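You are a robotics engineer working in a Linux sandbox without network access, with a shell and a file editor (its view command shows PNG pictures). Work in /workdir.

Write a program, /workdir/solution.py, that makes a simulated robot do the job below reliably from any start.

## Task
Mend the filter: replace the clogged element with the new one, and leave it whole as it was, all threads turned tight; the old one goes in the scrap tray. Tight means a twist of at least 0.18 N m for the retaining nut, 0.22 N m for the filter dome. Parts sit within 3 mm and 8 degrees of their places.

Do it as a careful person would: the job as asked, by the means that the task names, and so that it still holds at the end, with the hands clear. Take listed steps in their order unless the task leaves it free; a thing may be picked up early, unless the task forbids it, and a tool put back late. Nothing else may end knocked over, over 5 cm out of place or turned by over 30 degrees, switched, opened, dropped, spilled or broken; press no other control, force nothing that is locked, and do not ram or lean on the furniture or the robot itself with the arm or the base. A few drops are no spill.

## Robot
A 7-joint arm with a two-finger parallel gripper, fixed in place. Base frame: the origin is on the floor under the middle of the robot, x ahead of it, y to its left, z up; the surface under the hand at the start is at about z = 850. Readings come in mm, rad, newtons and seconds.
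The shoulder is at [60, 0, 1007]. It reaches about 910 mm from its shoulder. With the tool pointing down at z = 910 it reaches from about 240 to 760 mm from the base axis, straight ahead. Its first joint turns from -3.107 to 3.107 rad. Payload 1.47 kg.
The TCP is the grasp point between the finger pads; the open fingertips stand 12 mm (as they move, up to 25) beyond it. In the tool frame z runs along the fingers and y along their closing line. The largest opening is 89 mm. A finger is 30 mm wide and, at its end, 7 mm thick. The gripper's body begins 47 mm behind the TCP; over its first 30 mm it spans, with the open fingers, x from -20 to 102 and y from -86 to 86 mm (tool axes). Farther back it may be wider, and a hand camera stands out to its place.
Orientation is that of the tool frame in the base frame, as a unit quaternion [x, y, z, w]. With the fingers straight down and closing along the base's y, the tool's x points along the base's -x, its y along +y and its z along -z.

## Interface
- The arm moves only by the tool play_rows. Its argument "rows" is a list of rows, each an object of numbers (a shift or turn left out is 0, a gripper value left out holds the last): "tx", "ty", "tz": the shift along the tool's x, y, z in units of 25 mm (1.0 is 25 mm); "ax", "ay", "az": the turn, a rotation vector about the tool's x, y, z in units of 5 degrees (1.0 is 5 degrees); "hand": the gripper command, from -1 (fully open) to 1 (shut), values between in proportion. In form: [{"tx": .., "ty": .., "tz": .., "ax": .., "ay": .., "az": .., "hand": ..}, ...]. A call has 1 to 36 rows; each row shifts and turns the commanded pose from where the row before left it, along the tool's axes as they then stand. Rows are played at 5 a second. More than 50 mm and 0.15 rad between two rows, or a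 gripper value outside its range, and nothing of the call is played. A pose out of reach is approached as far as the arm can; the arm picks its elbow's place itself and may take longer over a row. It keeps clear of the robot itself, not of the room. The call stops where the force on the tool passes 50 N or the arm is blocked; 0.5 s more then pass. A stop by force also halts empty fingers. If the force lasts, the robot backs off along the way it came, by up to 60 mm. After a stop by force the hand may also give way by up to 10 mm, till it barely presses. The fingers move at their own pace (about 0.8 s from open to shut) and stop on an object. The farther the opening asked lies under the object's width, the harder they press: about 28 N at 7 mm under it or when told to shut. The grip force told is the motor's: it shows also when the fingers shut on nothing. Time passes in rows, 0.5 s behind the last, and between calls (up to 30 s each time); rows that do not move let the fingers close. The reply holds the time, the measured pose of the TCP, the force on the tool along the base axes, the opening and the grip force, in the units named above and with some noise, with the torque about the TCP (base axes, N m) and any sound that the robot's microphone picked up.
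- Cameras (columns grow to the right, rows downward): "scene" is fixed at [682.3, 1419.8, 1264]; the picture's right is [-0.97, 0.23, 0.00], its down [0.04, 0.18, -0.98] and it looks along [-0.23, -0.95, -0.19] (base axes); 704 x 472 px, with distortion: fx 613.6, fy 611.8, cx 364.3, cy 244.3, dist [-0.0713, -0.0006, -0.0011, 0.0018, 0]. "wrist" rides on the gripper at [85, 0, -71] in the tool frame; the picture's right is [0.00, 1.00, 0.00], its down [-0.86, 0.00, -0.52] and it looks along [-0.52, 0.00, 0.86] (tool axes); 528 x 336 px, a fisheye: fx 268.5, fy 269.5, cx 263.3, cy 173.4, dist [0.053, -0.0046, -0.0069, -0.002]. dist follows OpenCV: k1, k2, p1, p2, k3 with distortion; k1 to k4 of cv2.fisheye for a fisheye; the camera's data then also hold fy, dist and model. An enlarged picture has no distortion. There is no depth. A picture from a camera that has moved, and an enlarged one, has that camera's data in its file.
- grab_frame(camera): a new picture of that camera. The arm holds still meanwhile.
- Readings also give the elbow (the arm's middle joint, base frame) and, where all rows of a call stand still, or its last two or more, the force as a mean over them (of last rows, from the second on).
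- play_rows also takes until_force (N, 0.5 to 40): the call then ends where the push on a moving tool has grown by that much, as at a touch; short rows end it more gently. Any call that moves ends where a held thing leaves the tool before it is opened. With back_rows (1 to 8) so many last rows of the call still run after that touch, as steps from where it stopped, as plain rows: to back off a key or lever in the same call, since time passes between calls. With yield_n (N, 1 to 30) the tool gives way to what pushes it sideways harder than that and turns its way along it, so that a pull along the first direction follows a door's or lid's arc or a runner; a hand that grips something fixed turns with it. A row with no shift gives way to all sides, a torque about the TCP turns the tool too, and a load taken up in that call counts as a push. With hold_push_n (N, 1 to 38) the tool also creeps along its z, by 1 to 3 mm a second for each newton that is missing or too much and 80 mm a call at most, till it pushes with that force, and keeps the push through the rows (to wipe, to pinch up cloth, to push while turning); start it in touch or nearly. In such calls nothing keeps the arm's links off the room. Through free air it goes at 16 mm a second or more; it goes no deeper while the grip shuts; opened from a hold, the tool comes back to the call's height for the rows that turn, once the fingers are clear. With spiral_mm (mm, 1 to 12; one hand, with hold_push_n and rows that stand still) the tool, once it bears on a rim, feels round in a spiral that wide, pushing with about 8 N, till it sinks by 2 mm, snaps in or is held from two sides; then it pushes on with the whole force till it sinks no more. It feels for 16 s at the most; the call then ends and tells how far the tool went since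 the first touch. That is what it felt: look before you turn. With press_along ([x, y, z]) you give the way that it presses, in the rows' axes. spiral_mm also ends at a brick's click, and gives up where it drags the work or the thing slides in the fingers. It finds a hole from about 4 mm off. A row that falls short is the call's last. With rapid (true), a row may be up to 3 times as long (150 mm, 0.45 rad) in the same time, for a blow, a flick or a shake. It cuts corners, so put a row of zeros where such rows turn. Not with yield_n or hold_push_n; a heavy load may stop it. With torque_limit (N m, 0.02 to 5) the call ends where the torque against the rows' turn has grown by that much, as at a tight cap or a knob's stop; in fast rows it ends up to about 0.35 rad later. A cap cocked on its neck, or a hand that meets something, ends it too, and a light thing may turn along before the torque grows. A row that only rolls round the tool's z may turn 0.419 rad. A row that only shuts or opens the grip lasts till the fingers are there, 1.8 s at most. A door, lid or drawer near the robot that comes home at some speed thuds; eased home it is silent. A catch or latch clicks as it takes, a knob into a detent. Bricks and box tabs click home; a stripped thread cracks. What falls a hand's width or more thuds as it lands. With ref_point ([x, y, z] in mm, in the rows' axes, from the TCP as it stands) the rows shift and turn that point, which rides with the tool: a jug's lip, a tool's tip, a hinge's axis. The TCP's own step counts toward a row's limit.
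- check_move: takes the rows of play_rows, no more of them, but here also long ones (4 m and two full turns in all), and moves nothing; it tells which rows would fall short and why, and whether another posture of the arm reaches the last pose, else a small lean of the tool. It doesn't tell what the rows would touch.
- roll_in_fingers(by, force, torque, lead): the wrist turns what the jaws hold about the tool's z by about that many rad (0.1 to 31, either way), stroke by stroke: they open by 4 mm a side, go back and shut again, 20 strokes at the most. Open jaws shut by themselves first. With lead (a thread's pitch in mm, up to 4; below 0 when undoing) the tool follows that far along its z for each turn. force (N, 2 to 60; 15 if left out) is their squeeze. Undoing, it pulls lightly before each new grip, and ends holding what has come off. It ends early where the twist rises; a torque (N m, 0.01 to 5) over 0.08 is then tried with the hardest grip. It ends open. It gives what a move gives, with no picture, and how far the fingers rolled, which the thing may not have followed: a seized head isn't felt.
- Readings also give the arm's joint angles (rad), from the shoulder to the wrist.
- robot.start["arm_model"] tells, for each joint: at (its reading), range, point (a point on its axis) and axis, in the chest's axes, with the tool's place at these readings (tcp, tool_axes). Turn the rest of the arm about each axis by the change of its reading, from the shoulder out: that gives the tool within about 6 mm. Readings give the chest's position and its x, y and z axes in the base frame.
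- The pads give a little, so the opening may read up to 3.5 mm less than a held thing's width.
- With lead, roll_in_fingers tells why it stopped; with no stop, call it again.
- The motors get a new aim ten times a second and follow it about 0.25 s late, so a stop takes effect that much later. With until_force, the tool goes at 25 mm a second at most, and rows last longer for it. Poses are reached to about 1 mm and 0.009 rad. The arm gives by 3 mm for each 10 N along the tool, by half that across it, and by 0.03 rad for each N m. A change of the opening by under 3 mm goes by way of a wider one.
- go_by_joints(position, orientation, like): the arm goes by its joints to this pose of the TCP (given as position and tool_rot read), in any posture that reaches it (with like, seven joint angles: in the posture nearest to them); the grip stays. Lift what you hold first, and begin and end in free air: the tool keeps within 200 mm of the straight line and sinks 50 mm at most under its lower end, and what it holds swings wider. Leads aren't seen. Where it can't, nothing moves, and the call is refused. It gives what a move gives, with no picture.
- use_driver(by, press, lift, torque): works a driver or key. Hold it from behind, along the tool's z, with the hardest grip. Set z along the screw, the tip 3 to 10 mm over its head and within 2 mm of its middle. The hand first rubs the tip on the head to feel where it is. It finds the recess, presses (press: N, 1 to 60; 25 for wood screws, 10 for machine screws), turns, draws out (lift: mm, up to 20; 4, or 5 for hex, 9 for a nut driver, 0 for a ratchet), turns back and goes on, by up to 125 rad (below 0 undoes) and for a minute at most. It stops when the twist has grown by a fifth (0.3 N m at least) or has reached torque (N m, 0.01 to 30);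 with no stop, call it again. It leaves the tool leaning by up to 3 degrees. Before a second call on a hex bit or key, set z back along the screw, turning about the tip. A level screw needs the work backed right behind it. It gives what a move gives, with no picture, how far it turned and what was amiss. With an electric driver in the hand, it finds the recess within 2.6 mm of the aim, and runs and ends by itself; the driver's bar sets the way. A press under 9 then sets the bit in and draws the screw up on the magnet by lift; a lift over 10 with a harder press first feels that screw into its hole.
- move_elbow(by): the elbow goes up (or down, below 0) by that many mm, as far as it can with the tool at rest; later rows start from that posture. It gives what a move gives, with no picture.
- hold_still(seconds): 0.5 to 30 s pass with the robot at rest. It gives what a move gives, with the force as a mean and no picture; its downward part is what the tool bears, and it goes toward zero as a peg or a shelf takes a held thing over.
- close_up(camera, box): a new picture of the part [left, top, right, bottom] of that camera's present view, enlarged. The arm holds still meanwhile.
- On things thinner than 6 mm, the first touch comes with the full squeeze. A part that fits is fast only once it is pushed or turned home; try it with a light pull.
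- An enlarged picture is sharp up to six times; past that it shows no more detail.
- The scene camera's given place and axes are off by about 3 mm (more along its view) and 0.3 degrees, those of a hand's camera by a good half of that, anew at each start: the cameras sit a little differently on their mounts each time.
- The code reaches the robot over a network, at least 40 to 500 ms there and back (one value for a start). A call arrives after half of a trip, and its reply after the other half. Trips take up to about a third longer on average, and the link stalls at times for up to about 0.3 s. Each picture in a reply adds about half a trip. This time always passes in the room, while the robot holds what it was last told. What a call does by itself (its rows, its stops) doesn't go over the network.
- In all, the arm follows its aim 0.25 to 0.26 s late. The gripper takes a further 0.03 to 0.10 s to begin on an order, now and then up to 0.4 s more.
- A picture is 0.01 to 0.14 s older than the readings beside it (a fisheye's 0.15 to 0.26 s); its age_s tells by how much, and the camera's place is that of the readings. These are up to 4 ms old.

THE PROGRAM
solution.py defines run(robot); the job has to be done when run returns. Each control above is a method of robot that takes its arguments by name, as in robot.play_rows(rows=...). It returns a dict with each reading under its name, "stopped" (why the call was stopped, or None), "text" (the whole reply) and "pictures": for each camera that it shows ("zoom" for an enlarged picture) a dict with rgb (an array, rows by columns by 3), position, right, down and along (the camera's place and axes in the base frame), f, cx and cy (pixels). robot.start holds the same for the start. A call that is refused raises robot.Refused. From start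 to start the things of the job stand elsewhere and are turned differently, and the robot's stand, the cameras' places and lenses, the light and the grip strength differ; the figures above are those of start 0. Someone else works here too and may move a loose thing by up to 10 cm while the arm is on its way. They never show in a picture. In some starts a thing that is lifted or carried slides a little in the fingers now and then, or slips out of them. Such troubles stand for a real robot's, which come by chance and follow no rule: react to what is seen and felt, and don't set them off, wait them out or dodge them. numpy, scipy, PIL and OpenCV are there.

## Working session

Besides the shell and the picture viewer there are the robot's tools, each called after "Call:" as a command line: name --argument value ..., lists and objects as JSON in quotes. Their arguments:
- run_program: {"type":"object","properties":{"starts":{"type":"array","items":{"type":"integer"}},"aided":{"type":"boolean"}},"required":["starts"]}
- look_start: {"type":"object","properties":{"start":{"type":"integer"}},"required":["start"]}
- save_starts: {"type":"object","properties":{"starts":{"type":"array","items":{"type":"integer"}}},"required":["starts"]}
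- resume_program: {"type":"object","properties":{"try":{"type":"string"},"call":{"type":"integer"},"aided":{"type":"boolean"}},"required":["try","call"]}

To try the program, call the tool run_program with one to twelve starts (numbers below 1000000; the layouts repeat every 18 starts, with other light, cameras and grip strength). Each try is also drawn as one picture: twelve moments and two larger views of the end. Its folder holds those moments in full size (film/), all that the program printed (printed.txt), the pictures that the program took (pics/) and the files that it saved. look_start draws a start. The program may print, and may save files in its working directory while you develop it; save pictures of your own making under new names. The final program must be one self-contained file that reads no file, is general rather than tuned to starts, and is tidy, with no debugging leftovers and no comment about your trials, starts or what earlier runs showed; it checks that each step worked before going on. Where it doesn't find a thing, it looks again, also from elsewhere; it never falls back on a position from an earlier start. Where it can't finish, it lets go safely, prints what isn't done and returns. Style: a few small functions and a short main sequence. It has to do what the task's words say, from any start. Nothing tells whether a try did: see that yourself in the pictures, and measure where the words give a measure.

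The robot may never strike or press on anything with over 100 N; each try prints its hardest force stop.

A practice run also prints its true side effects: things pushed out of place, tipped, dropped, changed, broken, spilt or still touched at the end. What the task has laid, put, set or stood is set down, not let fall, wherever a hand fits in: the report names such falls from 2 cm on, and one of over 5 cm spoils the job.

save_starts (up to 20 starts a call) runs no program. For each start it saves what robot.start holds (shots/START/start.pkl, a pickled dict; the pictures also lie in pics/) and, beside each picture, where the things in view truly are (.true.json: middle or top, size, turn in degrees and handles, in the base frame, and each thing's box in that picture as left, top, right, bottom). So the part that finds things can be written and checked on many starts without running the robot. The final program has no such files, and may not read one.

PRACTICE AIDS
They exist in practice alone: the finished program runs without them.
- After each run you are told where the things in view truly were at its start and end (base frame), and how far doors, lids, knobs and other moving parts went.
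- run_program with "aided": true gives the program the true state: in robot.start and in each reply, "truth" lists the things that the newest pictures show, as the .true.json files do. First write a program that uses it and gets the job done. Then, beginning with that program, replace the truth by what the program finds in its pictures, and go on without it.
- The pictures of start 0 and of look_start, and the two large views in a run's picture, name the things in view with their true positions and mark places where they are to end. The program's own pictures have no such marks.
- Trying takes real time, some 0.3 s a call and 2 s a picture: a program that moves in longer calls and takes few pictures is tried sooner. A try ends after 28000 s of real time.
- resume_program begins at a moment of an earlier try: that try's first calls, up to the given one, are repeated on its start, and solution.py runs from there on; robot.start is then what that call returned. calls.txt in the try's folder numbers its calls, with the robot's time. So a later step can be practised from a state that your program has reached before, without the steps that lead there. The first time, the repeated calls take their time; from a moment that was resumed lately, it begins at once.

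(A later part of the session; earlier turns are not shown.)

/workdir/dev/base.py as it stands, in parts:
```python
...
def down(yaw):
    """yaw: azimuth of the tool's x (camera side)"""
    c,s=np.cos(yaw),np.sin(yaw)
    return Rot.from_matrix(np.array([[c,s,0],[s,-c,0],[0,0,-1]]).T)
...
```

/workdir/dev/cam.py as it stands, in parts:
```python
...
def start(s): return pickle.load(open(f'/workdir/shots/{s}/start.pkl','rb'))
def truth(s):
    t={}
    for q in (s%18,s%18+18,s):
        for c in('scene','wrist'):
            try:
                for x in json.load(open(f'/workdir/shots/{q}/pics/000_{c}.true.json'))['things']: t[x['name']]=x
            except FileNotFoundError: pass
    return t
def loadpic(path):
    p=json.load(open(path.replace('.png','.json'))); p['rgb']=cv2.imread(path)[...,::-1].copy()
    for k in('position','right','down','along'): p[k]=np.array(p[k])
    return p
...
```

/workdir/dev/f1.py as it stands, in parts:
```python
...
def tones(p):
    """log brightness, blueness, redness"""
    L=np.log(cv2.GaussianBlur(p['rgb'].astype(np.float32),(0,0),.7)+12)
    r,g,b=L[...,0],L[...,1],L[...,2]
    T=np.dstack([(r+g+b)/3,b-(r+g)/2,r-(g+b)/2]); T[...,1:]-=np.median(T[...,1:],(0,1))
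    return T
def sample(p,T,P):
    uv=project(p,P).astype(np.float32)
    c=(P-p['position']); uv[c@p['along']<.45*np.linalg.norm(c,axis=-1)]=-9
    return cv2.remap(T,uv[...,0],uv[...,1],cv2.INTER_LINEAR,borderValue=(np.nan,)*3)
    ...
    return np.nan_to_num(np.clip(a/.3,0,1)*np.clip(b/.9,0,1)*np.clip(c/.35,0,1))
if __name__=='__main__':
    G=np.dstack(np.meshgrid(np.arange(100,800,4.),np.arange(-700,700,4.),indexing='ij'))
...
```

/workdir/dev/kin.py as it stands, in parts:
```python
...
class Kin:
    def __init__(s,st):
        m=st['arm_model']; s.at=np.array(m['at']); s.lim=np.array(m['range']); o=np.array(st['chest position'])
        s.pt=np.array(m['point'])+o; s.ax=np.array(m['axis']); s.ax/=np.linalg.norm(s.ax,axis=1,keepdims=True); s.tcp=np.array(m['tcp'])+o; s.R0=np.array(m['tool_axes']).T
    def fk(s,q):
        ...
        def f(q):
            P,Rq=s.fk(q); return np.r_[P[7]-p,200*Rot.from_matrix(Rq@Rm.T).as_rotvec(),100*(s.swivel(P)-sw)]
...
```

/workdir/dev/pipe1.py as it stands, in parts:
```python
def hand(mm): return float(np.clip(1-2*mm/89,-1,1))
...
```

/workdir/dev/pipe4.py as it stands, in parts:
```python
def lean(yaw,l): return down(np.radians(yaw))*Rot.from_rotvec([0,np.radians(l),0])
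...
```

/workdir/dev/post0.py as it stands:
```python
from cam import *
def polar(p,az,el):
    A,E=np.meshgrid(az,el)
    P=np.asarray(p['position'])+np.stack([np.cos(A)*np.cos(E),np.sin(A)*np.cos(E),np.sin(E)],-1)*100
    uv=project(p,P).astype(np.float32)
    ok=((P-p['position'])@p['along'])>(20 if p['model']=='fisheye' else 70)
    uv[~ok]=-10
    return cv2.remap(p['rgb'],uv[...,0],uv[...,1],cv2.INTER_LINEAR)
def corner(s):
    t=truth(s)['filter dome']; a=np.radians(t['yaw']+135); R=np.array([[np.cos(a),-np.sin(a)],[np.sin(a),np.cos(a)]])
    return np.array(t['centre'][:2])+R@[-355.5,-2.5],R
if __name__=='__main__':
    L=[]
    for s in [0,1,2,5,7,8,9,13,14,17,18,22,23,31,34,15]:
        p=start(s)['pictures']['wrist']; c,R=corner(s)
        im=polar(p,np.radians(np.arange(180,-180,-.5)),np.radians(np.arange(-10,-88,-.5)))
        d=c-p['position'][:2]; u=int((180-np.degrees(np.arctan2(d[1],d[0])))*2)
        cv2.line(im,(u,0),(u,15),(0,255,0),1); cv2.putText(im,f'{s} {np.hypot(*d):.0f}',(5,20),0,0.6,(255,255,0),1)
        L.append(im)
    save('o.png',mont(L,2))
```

View /workdir/dev/o.png

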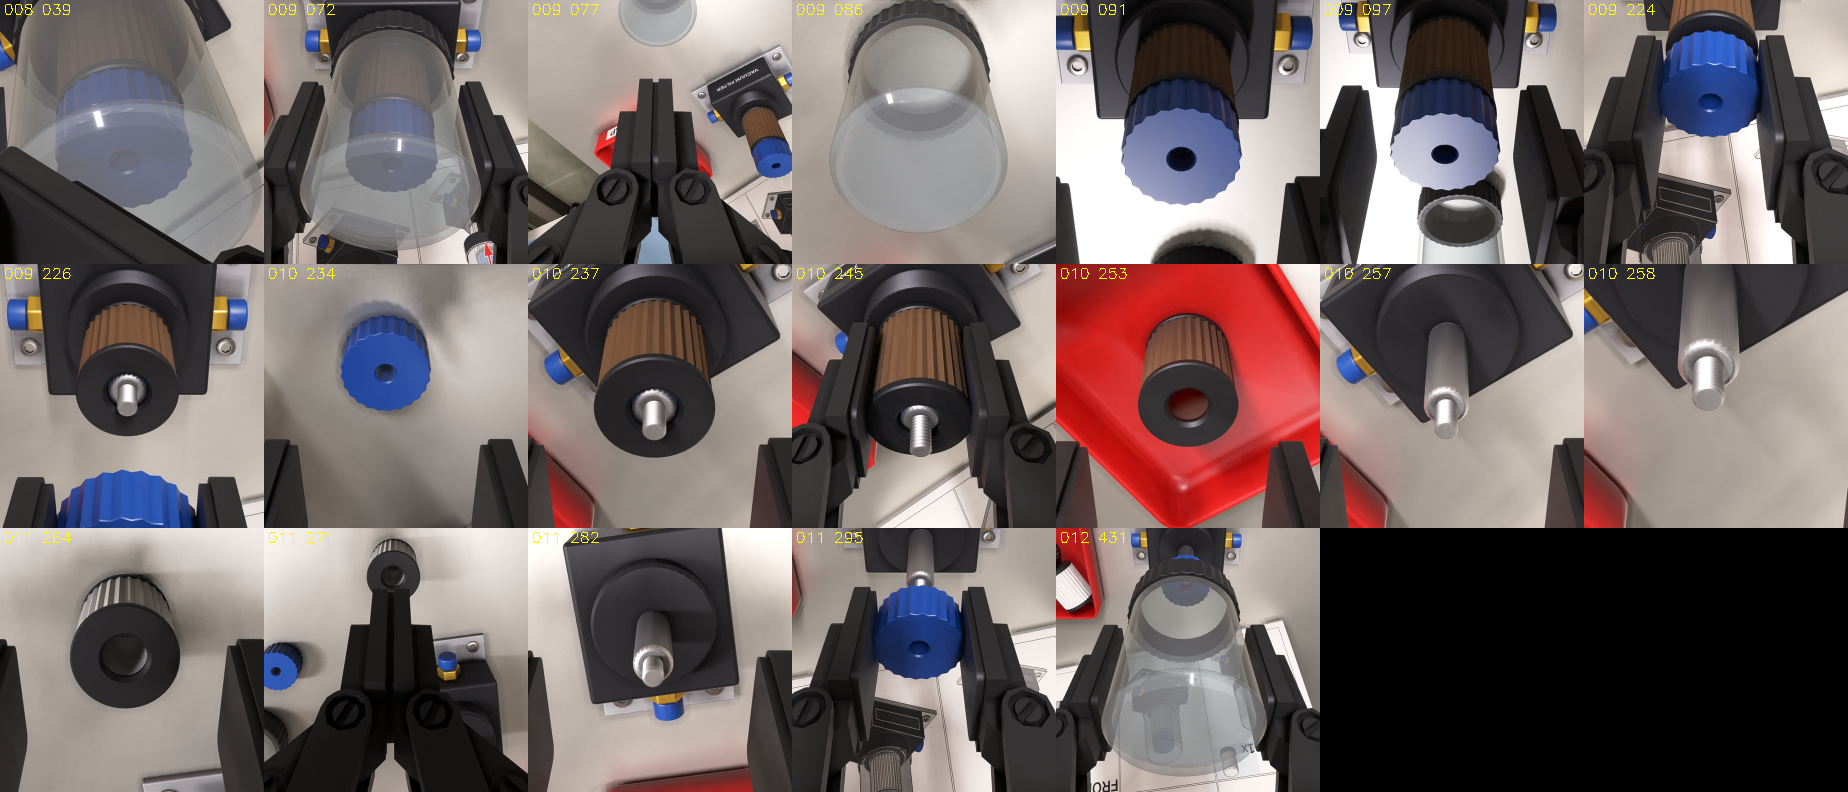

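```bash
cd /workdir/dev; cat > r1.py <<'E'
from f1 import *
from scipy.signal import fftconvolve
import glob
def grid(c,half,step):
    t=np.arange(-round(half/step),round(half/step)+1)*step
    return np.dstack(np.meshgrid(c[0]+t,c[1]+t,indexing='ij'))
def ring_map(p,T,c,half,step,r,z):
    k=grid((0,0),r+2*step,step)@[1,1j]; K=np.clip(1-np.abs(np.abs(k)-r)/step,0,1); K=K/K.sum()*np.exp(-2j*np.angle(k))
    n=len(K)//2; G=grid(c,(round(half/step)+n)*step,step)
    im=cv2.GaussianBlur(sample(p,T,np.dstack([G,np.full(G.shape[:2],z)])),(0,0),1.5)
    gx,gy=np.gradient(im,axis=(0,1)); g=np.nan_to_num(gx+1j*gy)
    pw=(np.abs(g)**2).sum(2); E=(g**2).sum(2)/(pw+.004**2)*np.minimum(pw/.1**2,1)**.15
    return fftconvolve(E,K,'valid').real
def fit(p,c,rings,half=12,step=.2):
    T=tones(p); S=sum(ring_map(p,T,c,half,step,r,z) for r,z in rings)/len(rings); G=grid(c,half,step)
    i=np.unravel_index(S.argmax(),S.shape); return G[i],S[i]
def P(n): return loadpic(glob.glob(f'../runs/{n[:3]}*/pics/{n[4:]}_zoom.png')[0])
if __name__=='__main__':
    L=[]
    for n,c,z0,h,rings in[('009 086',(450,430),850,76,[(27,926),(28,866)]),('010 234',(530,470),850,15,[(14.7,865),(3.3,865)]),('011 264',(629,427),850,40,[(16,890),(6.5,890)]),('007 049',(565.6,325.2),936,24,[(14.7,951),(3.3,951)]),('010 237',(565.6,325.2),896,50,[(16,936),(6.5,936)])]:
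        p=P(n); T=tones(p); xy,s=fit(p,c,rings); print(n,xy-c,s)
        zs=np.arange(z0+h+3,z0-3,-.25 if h>60 else -.25); rs=np.arange(1,32,.1); M=[]
        for z in zs:
            G=grid(xy,33,.2); im=cv2.GaussianBlur(sample(p,T,np.dstack([G,np.full(G.shape[:2],z)])),(0,0),1.5)
            gx,gy=np.gradient(im,axis=(0,1)); g=np.nan_to_num(gx+1j*gy); pw=(np.abs(g)**2).sum(2); E=(g**2).sum(2)/(pw+.004**2)*np.minimum(pw/.1**2,1)**.15
            k=(G-xy)@[1,1j]; v=(E*np.exp(-2j*np.angle(k))).real; b=np.round(np.abs(k)/.2).astype(int).ravel()
            M.append((np.bincount(b,v.ravel())/np.maximum(np.bincount(b),1))[:160])
        M=np.array(M); pk=(cv2.dilate(M,np.ones((9,7)))==M)&(M>.3)
        print(sorted([(round(M[i,j],2),round(j*.2,1),zs[i]-z0) for i,j in zip(*np.nonzero(pk)) if j>5],reverse=True)[:10].__repr__().replace('np.float64',''))
E
python r1.py
```

```text
009 086 [-1.8 -1.4] 0.34030125668355676
[((0.64), (27.0), (18.5)), ((0.62), (23.6), (16.5)), ((0.61), (26.4), (73.75)), ((0.55), (25.6), (12.75)), ((0.51), (28.2), (16.25)), ((0.47), (23.8), (77.0)), ((0.46), (29.4), (6.25)), ((0.44), (28.0), (21.5)), ((0.41), (22.6), (3.5)), ((0.4), (21.4), (0.0))]
010 234 [-11.2   0.2] 0.25142552658281214
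[((0.46), (3.4), (14.75))]
011 264 [-1.   1.4] 0.8097251048098308
[((0.99), (16.0), (41.5)), ((0.84), (7.6), (42.5)), ((0.82), (6.6), (39.0)), ((0.51), (5.4), (35.25)), ((0.48), (3.2), (28.75)), ((0.47), (17.8), (12.0)), ((0.44), (17.8), (36.75)), ((0.43), (16.4), (6.0)), ((0.41), (18.0), (17.5)), ((0.41), (15.8), (0.25))]
007 049 [-0.6  1.6] 0.5990541528693903
[((0.74), (3.4), (14.75)), ((0.63), (15.0), (15.25)), ((0.35), (25.6), (18.0)), ((0.35), (23.6), (20.5)), ((0.35), (16.0), (-0.25)), ((0.33), (17.2), (12.0)), ((0.33), (16.0), (2.25)), ((0.32), (26.8), (20.75)), ((0.32), (20.4), (8.25)), ((0.32), (16.0), (-2.25))]
010 237 [-1.6 -0.6] 0.7787094748185615
[((0.96), (15.8), (40.25)), ((0.77), (5.8), (39.5)), ((0.7), (2.6), (50.75)), ((0.64), (7.4), (42.0)), ((0.52), (16.0), (4.25)), ((0.52), (6.4), (44.25)), ((0.5), (1.8), (38.75)), ((0.45), (2.8), (40.0)), ((0.43), (10.4), (48.0)), ((0.4), (21.8), (1.5))]
```

```bash
cd /workdir; cat runs/*/printed.txt | grep -o "j7 [-0-9.]* .*" | cut -d' ' -f3- | sed 's/[0-9.]\+/N/g' | sort | uniq -c | sort -rn | cut -c1-330 | head -30; grep -h "torque_limit" runs/012*/printed.txt runs/011*/printed.txt | cut -c1-200 | tail -22; python - <<'E'
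import sys; sys.path.insert(0,'dev')
from cam import *
print({tuple(truth(s)['filter dome']['foot_top_z']) for s in range(72)}, np.ptp([start(s)['chest position'] for s in range(72)],axis=0))
E
```

```text
    292 
     50 hardest press of base, trunk or arm so far: N N
     20 hardest press of base, trunk or arm so far: N N 
     10 hardest press of base, trunk or arm so far: N N -N
     10  
      5 stopped in row N: the force on the tool changed by as much as was asked; the commanded pose now lies on the row's line, as far along as the tool got
      5  N
      4 the forearm leant on something, up to N N; hardest press of base, trunk or arm so far: N N; stopped in row N: the arm was blocked (forearm on something outside); the commanded pose is now the measured one
      3 the forearm leant on something, up to N N; stopped in row N: the arm was blocked (forearm on something outside); the commanded pose is now the measured one
      2 the forearm leant on something, up to N N; hardest press of base, trunk or arm so far: N N
      2 stopped in row N: the held thing left the tool; the commanded pose is now the measured one
      1 stopped: the held thing left the tool; the commanded pose is now the measured one
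      1 stopped: the force on the tool passed its limit at N N (the readings are from after the stop); the commanded pose is now the measured one
      1 stopped in row N: the torque grew by the amount asked; the commanded pose is now the measured one
      1 hardest press of base, trunk or arm so far: N N; stopped in row N: the torque grew by the amount asked; the commanded pose is now the measured one
      1 hardest press of base, trunk or arm so far: N N; stopped in row N: the force on the tool changed by as much as was asked; the commanded pose now lies on the row's line, as far along as the tool got
>> play_ {'torque_limit': 0.2} 19 t570.8 [564.8, 326.5, 945.8] yaw -45 tilt [-3 -1] F[-1.34, 2.31, -0.06] T[-0.07, 0.28, 0.0] o52.5 g26.7 j3 0.33 j7 1.463 hardest press of base, trunk or arm so far: 3
>> play_ {'torque_limit': 0.2} 19 t583.8 [564.6, 326.5, 945.4] yaw -45 tilt [-4 -5] F[-1.66, 1.65, 2.12] T[-0.04, 0.27, 0.02] o52.8 g27.0 j3 0.305 j7 1.454 hardest press of base, trunk or arm so far: 
>> play_ {'torque_limit': 0.2} 19 t598.4 [565.9, 325.1, 944.7] yaw -45 tilt [-4  2] F[0.46, 0.41, 0.21] T[-0.02, -0.06, -0.05] o52.6 g27.7 j3 0.293 j7 1.443 hardest press of base, trunk or arm so far:
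>> play_ {'torque_limit': 0.2} 19 t612.5 [565.5, 325.6, 943.9] yaw -45 tilt [-1  3] F[-2.75, -1.72, 1.12] T[0.05, -0.04, 0.05] o52.7 g27.8 j3 0.278 j7 1.44 hardest press of base, trunk or arm so far: 
>> play_ {'torque_limit': 0.2} 19 t624.6 [565.4, 325.6, 943.1] yaw -45 tilt [-1  3] F[-0.65, 0.44, -0.07] T[0.0, -0.04, 0.03] o52.9 g27.9 j3 0.262 j7 1.428 hardest press of base, trunk or arm so far: 
>> play_ {'torque_limit': 0.2} 19 t634.9 [565.5, 325.5, 942.7] yaw -33 tilt [-1 -2] F[0.1, -0.2, -0.4] T[0.0, 0.0, -0.27] o52.8 g27.8 j3 0.283 j7 1.23 hardest press of base, trunk or arm so far: 35 N;
>> play_ {'torque_limit': 0.25} 19 t364.0 [566.0, 325.0, 966.9] yaw -45 tilt [ 4 -2] F[3.1, 2.27, -0.35] T[0.0, 0.01, 0.0] o30.9 g27.5 j3 0.379 j7 1.471 
>> play_ {'torque_limit': 0.25} 19 t376.4 [565.4, 325.8, 966.1] yaw -46 tilt [-7 -1] F[-2.69, 1.74, 0.23] T[-0.02, 0.04, -0.01] o30.5 g28.5 j3 0.349 j7 1.466 
>> play_ {'torque_limit': 0.25} 19 t389.1 [565.3, 325.6, 965.6] yaw -46 tilt [-1 -2] F[2.19, 3.17, 0.71] T[0.01, 0.01, 0.06] o31.0 g28.6 j3 0.368 j7 1.471 
>> play_ {'torque_limit': 0.25} 19 t403.0 [564.7, 326.1, 964.5] yaw -45 tilt [-1  3] F[-2.47, 1.53, 2.17] T[-0.01, 0.0, 0.04] o30.8 g28.2 j3 0.34 j7 1.447 
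>> play_ {'torque_limit': 0.25} 19 t413.5 [565.6, 325.3, 963.6] yaw -45 tilt [-2  1] F[2.16, 1.15, 2.03] T[-0.04, 0.04, 0.04] o30.7 g28.5 j3 0.354 j7 1.463 
>> play_ {'torque_limit': 0.25} 19 t426.9 [565.4, 325.7, 964.1] yaw -45 tilt [1 2] F[0.88, 2.92, 2.55] T[-0.04, 0.04, 0.04] o30.6 g27.9 j3 0.333 j7 1.452 
>> play_ {'torque_limit': 0.25} 19 t440.6 [565.9, 325.3, 964.0] yaw -45 tilt [ 2 -1] F[0.34, -0.02, 0.59] T[-0.05, -0.01, -0.02] o30.7 g27.9 j3 0.333 j7 1.456 
>> play_ {'torque_limit': 0.25} 19 t451.7 [565.5, 325.6, 963.2] yaw -45 tilt [3 1] F[0.59, 0.74, 0.82] T[0.0, 0.01, -0.03] o30.8 g27.8 j3 0.354 j7 1.461 
>> play_ {'torque_limit': 0.25} 19 t462.1 [565.4, 325.7, 962.5] yaw -45 tilt [-3 -1] F[1.11, 2.6, 1.29] T[-0.01, 0.05, 0.01] o30.9 g27.8 j3 0.325 j7 1.452 
>> play_ {'torque_limit': 0.25} 19 t470.9 [565.0, 325.9, 961.4] yaw -45 tilt [-4  0] F[-1.38, 2.82, 2.47] T[-0.05, 0.05, 0.03] o30.9 g28.0 j3 0.34 j7 1.459 
>> play_ {'torque_limit': 0.25} 19 t481.6 [566.0, 325.2, 960.4] yaw -45 tilt [-1 -2] F[-0.1, -0.02, 2.71] T[0.0, 0.02, 0.0] o30.8 g27.8 j3 0.312 j7 1.452 
>> play_ {'torque_limit': 0.25} 19 t493.7 [564.8, 325.9, 960.2] yaw -45 tilt [ 2 -1] F[-0.6, 1.7, -0.2] T[0.01, 0.03, -0.17] o30.9 g27.7 j3 0.333 j7 1.449 stopped in row 18: the torque grew by the amo
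{(884.0, 960.0)} [0.5 0.4 0.4]
```

```bash
cd /workdir; grep -h -B1 -A1 "as much as was asked" runs/*/printed.txt | cut -c1-175; cat runs/011_start2/pics/264_zoom.json
```

```text
>> play_rows {} 6 | t: 141.8 ; position: [542.8, 358.2, 962.0] ; tool_rot: [0.715, 0.697, 0.023, 0.036] ; force: [-2.2, 19.9, 2.8] ; wrist_torque: [0.18, -0.19, 0.35] ; openin
>> play_rows {'until_force': 4} 36 | t: 142.7 ; position: [544.0, 351.5, 961.2] ; tool_rot: [0.722, 0.691, 0.015, 0.032] ; force: [-1.8, -0.3, -1.0] ; wrist_torque: [0.02, 0.0
>> play_rows {'until_force': 4} 32 | t: 149.8 ; position: [506.6, 390.0, 929.5] ; tool_rot: [0.689, 0.724, 0.005, 0.018] ; force: [0.3, -0.1, -0.4] ; wrist_torque: [-0.01, -0.
--
>> play_ {'until_force': 4} 36 t104.1 [450.1, 429.8, 968.4] yaw 100 tilt [ 2 -1] F[-0.3, 0.0, -0.7] T[0.0, 0.01, -0.01] o0.0 g22.7 j3 0.908 j7 -0.646 
>> play_ {'until_force': 4} 36 t107.1 [450.5, 429.6, 950.4] yaw 100 tilt [ 2 -1] F[0.0, -0.6, 0.6] T[-0.01, -0.03, 0.01] o0.0 g21.6 j3 0.895 j7 -0.637 stopped in row 12: the f
>> play_ {'until_force': 4} 1 t107.9 [450.3, 429.7, 950.3] yaw 100 tilt [3 0] F[0.9, -0.3, 2.3] T[0.0, -0.02, 0.04] o0.0 g22.2 j3 0.897 j7 -0.635 
--
>> play_ {} 5 t288.3 [519.3, 450.0, 893.2] yaw 100 tilt [-6  2] F[0.0, -0.8, 8.7] T[-0.11, 0.41, 0.07] o30.4 g27.6 j3 0.646 j7 -0.737 
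>> play_ {'until_force': 4} 8 t289.6 [519.2, 450.2, 893.2] yaw 100 tilt [-3  3] F[0.6, 0.9, 1.1] T[-0.04, 0.08, -0.02] o30.4 g27.8 j3 0.646 j7 -0.735 stopped in row 3: the for
>> play_ {} 1 t290.7 [519.2, 450.1, 893.2] yaw 100 tilt [-6  2] F[-0.05, -0.3, 0.7] T[0.0, 0.02, 0.02] o43.6 g0.2 j3 0.646 j7 -0.737 
--
>> play_ {} 4 t308.2 [481.1, 216.0, 900.4] yaw 100 tilt [-1 -2] F[-0.7, -0.5, -0.5] T[0.01, 0.0, -0.04] o31.5 g28.1 j3 1.431 j7 -0.867 
>> play_ {'until_force': 4} 8 t310.6 [486.0, 216.3, 888.7] yaw 100 tilt [-2  1] F[-0.4, 0.4, -0.5] T[0.03, -0.03, -0.01] o31.5 g28.2 j3 1.379 j7 -0.853 stopped in row 8: the f
>> play_ {} 1 t311.6 [486.0, 216.3, 888.7] yaw 100 tilt [-2  1] F[-0.08, 0.06, -0.15] T[-0.01, 0.02, 0.0] o43.6 g0.1 j3 1.379 j7 -0.853 
--
>> play_ {} 2 t333.9 [565.5, 325.3, 990.1] yaw 37 tilt [242 185] F[0.3, 0.0, -0.3] T[-0.01, 0.02, -0.02] o0.0 g21.6 j3 0.508 j7 0.007 
>> play_ {'until_force': 5} 8 t336.7 [565.9, 326.2, 971.5] yaw 37 tilt [242 185] F[-0.5, 0.0, 0.2] T[-0.01, -0.01, 0.02] o0.0 g21.9 j3 0.501 j7 0.017 stopped in row 8: the for
      new element [628.0, 427.0, 870.0] 124.0 0
--
>> play_ {'until_force': 3} 8 t357.4 [564.9, 324.9, 971.6] yaw 135 tilt [-4  2] F[0.3, 0.2, -0.2] T[-0.03, 0.02, 0.0] o30.9 g28.0 j3 0.915 j7 -1.504 
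>> play_ {'until_force': 3} 8 t359.3 [565.3, 325.8, 967.3] yaw 135 tilt [-3  3] F[-0.8, 0.8, -0.1] T[0.03, 0.03, 0.02] o30.9 g27.6 j3 0.913 j7 -1.503 stopped in row 7: the for
      new element [628.0, 427.0, 870.0] 124.0 0
--
>> play_ {'until_force': 3} 8 t564.4 [566.9, 325.4, 950.5] yaw 135 tilt [0 0] F[0.4, -0.7, 0.2] T[-0.04, -0.07, 0.0] o52.5 g27.4 j3 0.857 j7 -1.503 hardest press of base, trun
>> play_ {'until_force': 3} 8 t566.1 [566.6, 324.5, 946.9] yaw 135 tilt [4 0] F[2.1, 1.0, 0.9] T[0.01, -0.01, -0.01] o52.5 g27.0 j3 0.855 j7 -1.501 hardest press of base, trun
      new element [517.0, 212.0, 870.0] 71.0 90
{"position": [675.7, 462.9, 1043.9], "right": [0.6013, -0.799, 0.0028], "down": [-0.7783, -0.585, 0.2277], "along": [-0.1804, -0.1391, -0.9737], "f": 1121.4, "cx": 260.6, "cy": 101.5, "age_s": 0.186}
```

```bash
mkdir -p /workdir/src; cd /workdir/src; cat > a_head.py <<'E'
"""Mend the vacuum filter: dome off, nut off, element swapped, nut and dome on again and tight.

Lengths are in mm, angles in rad, twists in N m, places in the robot's base frame.
"""
from collections import namedtuple

import cv2
import numpy as np
from scipy.optimize import least_squares
from scipy.signal import fftconvolve
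from scipy.spatial.transform import Rotation

BENCH = 850.0
TRAY_RIM = 28.0
STUD_TOP = BENCH + 94
CARRY = BENCH + 112         # a held part's foot passes over the filter at this height
PAD = 16.0                  # the pads' working point lies this far beyond the TCP
STROKE = 1.5 * np.pi
UP = np.array([0.0, 0.0, 1.0])

# seat: height of the foot when fitted; hold: height of the pads over the foot;
# rings: circular edges as (radius, height over the foot); play: how far off it may be in the fingers
Part = namedtuple("Part", "name width height seat hold rings play pitch twist")
DOME = Part("filter dome", 54, 76, BENCH + 34, 40, ((27, 16), (23.6, 15), (26.5, 73)), 1.5, 2.0, 0.36)
NUT = Part("retaining nut", 30, 15, BENCH + 86, 10, ((14.6, 15), (3.4, 15)), 1.2, 1.0, 0.28)
OLD = Part("clogged element", 32, 40, BENCH + 46, 18, ((16, 40), (7.4, 40)), 2.0, 0.0, 0.0)
NEW = OLD._replace(name="new element")


class Failed(Exception):
    """The job cannot go on."""


class Dropped(Exception):
    """The part is not, or no longer, in the fingers."""


def point(xy, z):
    return np.array([xy[0], xy[1], z], float)


def distance(a, b):
    return np.linalg.norm(np.asarray(a)[..., :2] - np.asarray(b)[..., :2], axis=-1)


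def grid(centre, reach, step):
    offsets = np.arange(-round(reach / step), round(reach / step) + 1) * step
    return np.dstack(np.meshgrid(centre[0] + offsets, centre[1] + offsets, indexing="ij"))


def peak(xy, score):
    best = np.unravel_index(score.argmax(), score.shape)
    return xy[best], score[best]


def ramp(value, full):
    return np.nan_to_num(np.clip(value / full, 0, 1))


def attitude(yaw, lean=0.0):
    """Fingers down, the camera's side toward yaw, the fingertips swung toward that side by lean."""
    return Rotation.from_euler("ZY", np.stack(np.broadcast_arrays(yaw + np.pi, np.pi - lean), -1)) \
        if False else Rotation.from_euler("ZXY", np.stack(np.broadcast_arrays(yaw, np.pi, lean), -1))
E
python - <<'E'
exec(open('/workdir/src/a_head.py').read())
import sys; sys.path.insert(0,'/workdir/dev')
from base import down
print(attitude(.7,.3).as_matrix().round(3)); print((down(.7)*Rotation.from_rotvec([0,.3,0])).as_matrix().round(3))
E
python - <<'E'
import re
s=open('/workdir/src/a_head.py').read()
s=s.replace('''Rotation.from_euler("ZY", np.stack(np.broadcast_arrays(yaw + np.pi, np.pi - lean), -1)) \\
        if False else ''','')
open('/workdir/src/a_head.py','w').write(s)
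E
tail -4 a_head.py
cat > b_see.py <<'E'


# ---------------------------------------------------------------- seeing

class View:
    """A picture as log brightness, blueness and redness, with the camera that took it."""

    def __init__(self, picture, correction=np.zeros(6)):
        self.picture = picture
        self.eye = np.array(picture["position"]) + correction[:3]
        self.axes = Rotation.from_rotvec(correction[3:]).apply([picture[k] for k in ("right", "down", "along")])
        smooth = cv2.GaussianBlur(picture["rgb"].astype(np.float32), (0, 0), 0.7)
        r, g, b = cv2.split(np.log(smooth + 12))
        self.tones = np.dstack([(r + g + b) / 3, b - (r + g) / 2, r - (g + b) / 2])
        self.tones[..., 1:] -= np.median(self.tones[..., 1:], (0, 1))

    def pixels(self, points):
        lens = self.picture
        x, y, z = np.moveaxis((points - self.eye) @ self.axes.T, -1, 0)
        off_axis = np.hypot(x, y) + 1e-9
        angle = np.arctan2(off_axis, z)
        k = lens.get("dist") or [0, 0, 0, 0]
        if lens.get("model") == "fisheye":
            radius = angle * np.polyval([*k[::-1], 1], angle ** 2)
        else:
            radius = np.tan(angle) * np.polyval([k[1], k[0], 1], np.tan(angle) ** 2)
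        scale = np.where(angle < 1.1, radius, 99) / off_axis
        return np.stack([lens["cx"] + lens["f"] * x * scale, lens["cy"] + lens.get("fy", lens["f"]) * y * scale], -1)

    def sample(self, xy, z):
        """The tones at a grid of places at height z; nan outside the picture."""
        uv = self.pixels(np.dstack([xy, np.full(xy.shape[:2], z)])).astype(np.float32)
        return cv2.remap(self.tones, uv[..., 0], uv[..., 1], cv2.INTER_LINEAR, borderValue=(np.nan,) * 3)

    def probe(self, xy):
        """A function that samples (toward the camera, sideways, height) around each place of the grid."""
        front = self.eye[:2] - xy
        front /= np.linalg.norm(front, axis=-1, keepdims=True) + 1e-6
        side = front[..., ::-1] * [-1, 1]
        return lambda *spots: np.array([self.sample(xy + f * front + s * side, BENCH + h) for f, s, h in spots])


def filter_score(view, xy):
    """A blue nut on a dull element on a black block."""
    at = view.probe(xy)
    nut = at((0, -9, 98), (0, 9, 98), (-7, 0, 101), (10, 0, 97)).mean(0)
    beside = np.median(at((0, -22, 98), (0, 22, 98), (-26, 0, 105)), 0)
    body = at((16, -7, 62), (16, 7, 62)).mean(0)
    block = at((26, -12, 40), (26, 12, 40), (32, -16, 22), (32, 16, 22), (32, 0, 18)).mean(0)
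    bench = np.median(at((85, 0, 0), (65, -60, 0), (65, 60, 0)), 0)
    return (ramp((nut - np.maximum(beside, body))[..., 1], 0.3)
            * ramp((bench - block)[..., 0], 0.9) * ramp((body - block)[..., 0], 0.35))


def element_score(view, xy, brown):
    """A black cap on white or brown pleats."""
    at = view.probe(xy)
    cap = at((11.5, 0, 40), (-11.5, 0, 40), (0, 11.5, 40), (0, -11.5, 40)).max(0)
    beside = np.median(at((0, 22, 40), (0, -22, 40), (-22, 0, 40)), 0)
    pleats = at((16, 0, 20), (14, 7, 20), (14, -7, 20)).mean(0)
    redness = ramp(pleats[..., 2] - 0.1, 0.2)
    return (ramp((beside - cap)[..., 0], 0.7) * ramp((pleats - cap)[..., 0], 0.3 if brown else 0.6)
            * (redness if brown else 1 - redness))


def nut_score(view, xy):
    """A blue disc."""
    at = view.probe(xy)
    top = at((10, 0, 15), (-10, 0, 15), (0, 10, 15), (0, -10, 15)).min(0)
    beside = at((0, 21, 15), (0, -21, 15), (-21, 0, 15), (22, 0, 0)).max(0)
    return ramp((top - beside)[..., 1], 0.6)


def dome_score(view, xy):
    """A black collar with the bench showing through its middle."""
    at = view.probe(xy)
    collar = at((28, 0, 8), (20, 19, 8), (20, -19, 8), (3, 26, 12), (3, -26, 12)).max(0)
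    beside = np.median(at((37, 0, 0), (26, 27, 0), (26, -27, 0), (3, 38, 8), (3, -38, 8)), 0)
    middle = at((2, 8, 8), (2, -8, 8)).min(0)
    return ramp((beside - collar)[..., 0], 0.8) * ramp((middle - collar)[..., 0], 0.6)


def part_score(view, xy, part):
    if part.pitch:
        return dome_score(view, xy) if part is DOME else nut_score(view, xy)
    return element_score(view, xy, brown=part is OLD)


def post_score(view, xy, step):
    """An upright 45 mm profile: a dark groove in each face that is seen, and its two outlines."""
    at = view.probe(xy)
    lines = {s: at(*[(0, s, h) for h in range(30, 400, 40)])[..., 0] for s in (-9, -3, 0, 3, 9)}
    seen = np.maximum(np.isfinite(lines[0]).sum(0), 3)
    groove = ramp(np.minimum(lines[-9], lines[9]) - lines[0], 0.6).sum(0) / seen
    edge = ramp(np.abs(lines[-3] - lines[3]), 0.3).sum(0) / seen
    front = (view.eye[:2] - xy) / (distance(view.eye, xy)[..., None] + 1e-6)
    best = 0
    for turn in np.arange(0, np.pi / 2, np.pi / 24):
        normals = np.array([(np.cos(a), np.sin(a)) for a in turn + np.arange(4) * np.pi / 2])
        grooves = weights = outlines = 0
        for n, m in zip(normals, np.roll(normals, 1, 0)):
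            weight = np.clip(front @ n - 0.3, 0, 1)
            grooves += weight * np.roll(groove, -np.round(22 * n / step).astype(int), (0, 1))
            outlines += ((front @ n) * (front @ m) < 0) * np.roll(edge, -np.round(22 * (n + m) / step).astype(int), (0, 1))
            weights += weight
        best = np.maximum(best, grooves / (weights + 1e-6) * outlines / 2)
    return cv2.dilate(best * (distance(view.eye, xy) > 50), np.ones((3, 3)))


def ring_score(view, centre, reach, step, radius, z):
    """How well the picture's edges follow a level circle, for centres on a grid."""
    spokes = grid((0, 0), radius + 2 * step, step) @ [1, 1j]
    ring = np.clip(1 - np.abs(np.abs(spokes) - radius) / step, 0, 1)
    flat = view.sample(grid(centre, (round(reach / step) + len(ring) // 2) * step, step), z)
    dx, dy = np.gradient(cv2.GaussianBlur(flat, (0, 0), 0.35 / step), step, axis=(0, 1))
    slope = np.nan_to_num(dx + 1j * dy)
    power = (np.abs(slope) ** 2).sum(2)
    edges = (slope ** 2).sum(2) / (power + 4e-4) * np.minimum(power / 0.25, 1) ** 0.15
    return fftconvolve(edges, ring / ring.sum() * np.exp(-2j * np.angle(spokes)), "valid").real


def fit_rings(view, part, foot, reach, step=0.2):
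    """The axis of an upright part near foot, and how well it fits, from 0 to 1."""
    scores = [ring_score(view, foot, reach, step, radius, foot[2] + height) for radius, height in part.rings]
    return peak(grid(foot, reach, step), np.mean(scores, 0))


def fit_tray(views, near, reach):
    """The middle of the red tray, or None."""
    xy = grid(near, reach, 2.0)
    red = np.mean([view.sample(xy, BENCH + TRAY_RIM)[..., 2] > 0.7 for view in views], 0) > 0.5
    outlines, _ = cv2.findContours(red.astype(np.uint8), cv2.RETR_EXTERNAL, cv2.CHAIN_APPROX_SIMPLE)
    for outline in sorted(outlines, key=cv2.contourArea, reverse=True)[:1]:
        (column, row), sides, _ = cv2.minAreaRect(outline)
        if 40 < min(sides) and max(sides) < 72:
            return xy[round(row), round(column)]


def bare_bench(view, xy, centre):
    """The cells of the grid that belong to the featureless surface around centre."""
    flat = view.sample(xy, BENCH)
    slope = np.linalg.norm(np.gradient(flat, axis=(0, 1)), axis=(0, -1))
    smooth = (slope < 0.045) & (flat[..., 0] > np.nanmedian(flat[..., 0]) - 0.9)
    _, labels = cv2.connectedComponents(cv2.erode(smooth.astype(np.uint8), np.ones((3, 3))), connectivity=4)
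    sizes = np.bincount(labels[distance(xy, centre) < 150], minlength=labels.max() + 1)
    return (labels > 0) & (sizes[labels] > 0.25 * sizes[1:].max(initial=0))
E
cat > c_arm.py <<'E'


# ---------------------------------------------------------------- the arm's shape

class Body:
    """Kinematics from the robot's own model, and spheres that cover forearm and hand."""

    # (joint, along its axis, radius) and (x, y, z in the tool frame, radius)
    LINKS = np.array([(3, 0, 55), (3, -45, 55), (5, -35, 48)] + [(4, -s, 46) for s in range(0, 301, 30)])
    HAND = np.array([(0, 0, -200, 48), (0, 0, -150, 48), (0, 0, -100, 46), (-48, 0, -90, 28), (50, 0, -95, 18),
                     (85, 0, -71, 28), (0, 38, -62, 28), (0, -38, -62, 28), (0, 45, -35, 22), (0, -45, -35, 22),
                     (0, 22, 2, 18), (0, -22, 2, 18)])

    def __init__(self, start):
        model, chest = start["arm_model"], np.array(start["chest position"])
        self.at = np.array(model["at"])
        self.limits = np.array(model["range"]).T * 0.98
        self.pivots = np.array(model["point"] + [model["tcp"]]) + chest
        self.axes = np.array(model["axis"]) / np.linalg.norm(model["axis"], axis=1, keepdims=True)
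        self.tool = np.array(model["tool_axes"]).T
        self.shoulder = self.pivots[0]

    def forward(self, q):
        """For postures (..., 7): the joints' points followed by the TCP, their axes, the tool's frame."""
        turns = Rotation.from_rotvec(((q - self.at)[..., None] * self.axes).reshape(-1, 3)).as_matrix()
        turns = turns.reshape(q.shape + (3, 3))
        frame = np.broadcast_to(np.eye(3), q.shape[:-1] + (3, 3))
        points, axes = [np.broadcast_to(self.shoulder, q.shape[:-1] + (3,))], []
        for i in range(7):
            frame = frame @ turns[..., i, :, :]
            axes.append(frame @ self.axes[i])
            points.append(points[-1] + frame @ (self.pivots[i + 1] - self.pivots[i]))
        return np.stack(points, -2), np.stack(axes, -2), frame @ self.tool

    def swivel(self, points):
        """How far the elbow is swung to the left of the upright plane through shoulder and wrist."""
        out = points[..., 5, :] - self.shoulder
        left = np.cross(UP, out)
        above = np.cross(out, left) / np.linalg.norm(out, axis=-1, keepdims=True)
        elbow = points[..., 3, :] - self.shoulder
        return np.arctan2((elbow * left).sum(-1), (elbow * above).sum(-1))

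    def bearing(self, place):
        return np.arctan2(place[..., 1] - self.shoulder[1], place[..., 0] - self.shoulder[0])

    def inverse(self, places, frames, swivels):
        """Postures for n tool poses and elbow swivels, and which of them are well within reach."""
        roll = self.bearing(places) - np.arctan2(frames[:, 1, 0], frames[:, 0, 0])
        q = np.stack(np.broadcast_arrays(self.bearing(places) + swivels, 0.5, -1.5 * swivels, 1.3, 0, 1.2,
                                         (roll + np.pi) % (2 * np.pi) - np.pi), -1)
        for _ in range(16):
            points, _, tool = self.forward(q[:, None] + 1e-5 * np.eye(8, 7, -1))
            miss = np.concatenate([(points[..., 7, :] - places[:, None]) / 300,
                                   (tool - frames[:, None]).reshape(len(q), 8, 9),
                                   (self.swivel(points) - swivels[:, None])[..., None]], -1)
            slope = (miss[:, 1:] - miss[:, :1]) / 1e-5
            step = np.linalg.solve(slope @ slope.swapaxes(1, 2) + 1e-4 * np.eye(7), slope @ miss[:, 0, :, None])[..., 0]
            q = np.clip(q - step / np.maximum(1, np.abs(step).max(1, keepdims=True) / 0.5), *self.limits)
        return q, (np.abs(miss[:, 0]).max(1) < 1e-3) & (q[:, 3] < 2.35)

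    def rooms(self, q, obstacles):
        """Gaps between each sphere and the nearest of some upright cylinders (x, y, radius, top)."""
        points, axes, tool = self.forward(q)
        joint = self.LINKS[:, 0]
        centres = np.concatenate([points[..., joint, :] + axes[..., joint, :] * self.LINKS[:, 1:2],
                                  points[..., 7:, :] + self.HAND[:, :3] @ tool.swapaxes(-1, -2)], -2)[..., None, :]
        obstacles = np.reshape(obstacles, (-1, 4))
        aside, above = distance(centres, obstacles) - obstacles[:, 2], centres[..., 2] - obstacles[:, 3]
        gaps = np.where((aside > 0) & (above > 0), np.hypot(aside, above), np.maximum(aside, above))
        return gaps.min(-1, initial=500) - np.r_[self.LINKS[:, 2], self.HAND[:, 3]]

    def ease(self, q, post):
        """Postures that lead straight away from the post until there is room."""
        path = [q]
        while self.rooms(path[-1], post).min() < 20 and len(path) < 40:
            crowding = np.exp(-self.rooms(path[-1] + 1e-3 * np.eye(8, 7, -1), post) / 8).sum(1)
            slope = crowding[1:] - crowding[0]
            path.append(np.clip(path[-1] - 0.015 * slope / np.linalg.norm(slope), *self.limits))
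        return path[:0:-8][::-1]

    def route(self, q0, q1, post, floor):
        """Postures from q0 to q1 that keep off the post and above floor, or None."""
        def path(vias):
            knots = np.concatenate([np.broadcast_to(q0, (len(vias), 1, 7)), vias,
                                    np.broadcast_to(q1, (len(vias), 1, 7))], 1)
            shares = np.linspace(0, 1, 14)[:, None]
            return (knots[:, :-1, None] * (1 - shares) + knots[:, 1:, None] * shares).reshape(len(vias), -1, 7)

        def cost(q):
            points, _, tool = self.forward(q)
            tcp = points[..., 7, :]
            faults = (np.clip(45 - self.rooms(q, post).min(-1), 0, None) + np.clip(floor - tcp[..., 2], 0, None)
                      + np.clip(190 - distance(tcp, self.shoulder), 0, None)
                      + 100 * np.clip(tool[..., 2, 2] - tool[:, [0, -1], 2, 2].max(1, keepdims=True), 0, None))
            steps = np.linalg.norm(np.diff(q, axis=1), axis=-1)
            return ((1 + (faults[:, 1:] / 10) ** 2) * steps).sum(1)

        vias = np.linspace(q0, q1, 4)[None, 1:3]
        needed = min(self.rooms(np.array([q0, q1]), post).min() - 3, 30)
        if self.rooms(path(vias), post).min() > needed and self.forward(path(vias))[0][..., 7, 2].min() > floor - 8:
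            return [q1]
        random = np.random.default_rng()
        for spread in np.geomspace(0.8, 0.03, 40):
            parents = vias[random.integers(len(vias), size=120)]
            noise = random.normal(0, spread, (120, 2, 7)) * (random.random((120, 1, 7)) < 0.5)
            vias = np.concatenate([vias, np.clip(parents + noise + noise[:, ::-1] * 0.7, *self.limits)])
            vias = vias[np.argsort(cost(path(vias)))[:10]]
        if self.rooms(path(vias[:1]), post).min() > min(needed, 10):
            return [*vias[0], q1]
E
cd /workdir/dev; cat > lib.py <<'E'
import warnings; warnings.simplefilter('ignore')
from cam import start,truth,loadpic,mont,save
from post0 import corner
import time,glob
for _f in ('a_head','b_see','c_arm'): exec(open(f'/workdir/src/{_f}.py').read())
E
cat > t_route.py <<'E'
from lib import *
import sys
for s in map(int,sys.argv[1:]):
    st=start(s); b=Body(st); q0=np.array(st['joint angles']); c=corner(s)[0]; post=[*c,30,3000]; f=np.array(truth(s)['filter dome']['centre'])
    az=b.bearing(f); p=point(f[:2]-70*np.array([np.cos(az),np.sin(az)]),1160)
    sw=np.array([-1,-.5,0,.5,1]); t0=time.time()
    q,ok=b.inverse(np.tile(p,(5,1)),np.tile(attitude(az+2.1).as_matrix(),(5,1,1)),sw); t1=time.time()
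    r=b.rooms(q,post).min(1); i=np.argmax(np.where(ok,np.minimum(r,100)-30*abs(sw),-1e3))
    e=b.ease(q0,post); qs=e[-1] if e else q0
    path=b.route(qs,q[i],post,1155)
    if path is None: print(s,'NONE'); continue
    K=np.array([qs]+path); Q=np.concatenate([np.linspace(a,c_,30) for a,c_ in zip(K,K[1:])]); P,_,T=b.forward(Q)
    print(s,ok.astype(int),sw[i],'r0 %.0f'%b.rooms(q0,post).min(),'ease',len(e),(b.forward(qs)[0][7]-b.forward(q0)[0][7]).round(),'n',len(path),'min %.0f z %.0f rad %.0f tilt %.0f len %.1f'%(b.rooms(Q,post).min(),P[:,7,2].min(),distance(P[:,7],b.shoulder).min(),np.degrees(np.arccos(-T[:,2,2].max())),np.linalg.norm(np.diff(K,axis=0),axis=1).sum()),'t %.1f'%(time.time()-t1),flush=True)
E
python t_route.py 0 1 2 3 5 7 8 9 11 13 14 17 18 22 23 32 34 36 39 40 44 48 50 51 54 56 65 68 70
```

```text
[[ 0.731  0.644  0.226]
 [ 0.615 -0.765  0.19 ]
 [ 0.296  0.    -0.955]]
[[ 0.731  0.644  0.226]
 [ 0.615 -0.765  0.19 ]
 [ 0.296  0.    -0.955]]

def attitude(yaw, lean=0.0):
    """Fingers down, the camera's side toward yaw, the fingertips swung toward that side by lean."""
    return Rotation.from_euler("ZXY", np.stack(np.broadcast_arrays(yaw, np.pi, lean), -1))
0 [1 1 1 1 1] 0.0 r0 -34 ease 2 [ 79. -36.  -6.] n 1 min 21 z 1160 rad 473 tilt 1 len 0.5 t 0.0
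1 [1 1 1 1 1] 0.0 r0 1 ease 1 [27. -5. -8.] n 3 min 25 z 1107 rad 473 tilt 17 len 2.2 t 2.1
2 [1 1 1 1 1] 0.0 r0 -17 ease 1 [ 49. -39.   1.] n 3 min 25 z 1137 rad 498 tilt 11 len 0.6 t 2.0
3 [1 1 1 1 1] 0.0 r0 183 ease 0 [0. 0. 0.] n 1 min 65 z 1149 rad 350 tilt 11 len 2.0 t 0.0
5 [1 1 1 1 1] 0.0 r0 328 ease 0 [0. 0. 0.] n 1 min 159 z 1160 rad 340 tilt 7 len 1.5 t 0.0
7 [1 1 1 1 1] 0.0 r0 23 ease 0 [0. 0. 0.] n 3 min 23 z 1115 rad 473 tilt 17 len 2.3 t 1.8
8 [1 1 1 1 1] 0.0 r0 25 ease 0 [0. 0. 0.] n 3 min 25 z 1160 rad 285 tilt 4 len 1.3 t 1.7
9 [1 1 1 1 1] 0.0 r0 -44 ease 1 [ 62.  18. -21.] n 3 min 22 z 1156 rad 418 tilt 9 len 2.7 t 2.1
11 [1 1 1 1 1] 0.0 r0 26 ease 0 [0. 0. 0.] n 1 min 26 z 1158 rad 317 tilt 5 len 5.1 t 0.0
13 [1 1 1 1 1] 0.0 r0 -19 ease 1 [53. -9.  1.] n 3 min 21 z 1116 rad 368 tilt 18 len 1.1 t 2.0
14 [1 1 1 1 1] 0.0 r0 54 ease 0 [0. 0. 0.] n 3 min 45 z 1142 rad 299 tilt 6 len 5.1 t 2.2
17 [1 1 1 1 1] 0.0 r0 -11 ease 1 [ 43. -11. -15.] n 3 min 28 z 1130 rad 482 tilt 8 len 1.9 t 2.1
18 [1 1 1 1 1] 0.0 r0 -23 ease 1 [ 51.  -2. -21.] n 3 min 24 z 1155 rad 473 tilt 7 len 2.0 t 2.1
22 [1 1 1 1 1] -0.5 r0 -41 ease 1 [ 58. -37.   0.] n 3 min 25 z 1116 rad 335 tilt 12 len 4.6 t 1.9
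23 [1 1 1 1 1] 0.0 r0 -8 ease 1 [ 21. -31.  14.] n 1 min 23 z 1160 rad 274 tilt 2 len 0.6 t 0.0
32 [1 1 1 1 1] 0.0 r0 205 ease 0 [0. 0. 0.] n 1 min 194 z 1160 rad 411 tilt 0 len 0.5 t 0.0
34 [1 1 1 1 1] 0.0 r0 27 ease 0 [0. 0. 0.] n 3 min 27 z 1160 rad 277 tilt 3 len 1.4 t 1.9
36 [1 1 1 1 1] 0.0 r0 12 ease 1 [ 26. -11.   5.] n 1 min 23 z 1151 rad 435 tilt 2 len 1.4 t 0.0
39 [1 1 1 1 1] 0.0 r0 -3 ease 1 [ 20. -36.   6.] n 3 min 22 z 1160 rad 338 tilt 6 len 1.0 t 1.5
40 NONE
44 [1 1 1 1 1] 0.0 r0 11 ease 1 [ 14. -16.  10.] n 3 min 25 z 1160 rad 359 tilt 4 len 0.7 t 1.5
48 [1 1 1 1 1] 0.0 r0 17 ease 1 [ 8. -2. -1.] n 3 min 26 z 1154 rad 432 tilt 6 len 2.4 t 1.6
50 [1 1 1 1 1] 0.0 r0 336 ease 0 [0. 0. 0.] n 1 min 194 z 1152 rad 440 tilt 0 len 0.6 t 0.0
51 [1 1 1 1 1] 0.0 r0 11 ease 1 [-17.   2.   0.] n 3 min 28 z 1160 rad 223 tilt 8 len 2.3 t 1.7
54 NONE
56 [1 1 1 1 1] 0.0 r0 2 ease 1 [ 23. -33.   7.] n 3 min 25 z 1160 rad 332 tilt 3 len 1.0 t 1.4
65 [1 1 1 1 1] 0.0 r0 6 ease 1 [17.  1. -2.] n 3 min 23 z 1154 rad 369 tilt 6 len 2.3 t 2.2
68 [1 1 1 1 1] 0.0 r0 325 ease 0 [0. 0. 0.] n 1 min 194 z 1160 rad 355 tilt 0 len 0.6 t 0.0
70 [1 1 1 1 1] 0.0 r0 27 ease 0 [0. 0. 0.] n 3 min 27 z 1158 rad 284 tilt 2 len 1.5 t 2.4
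```

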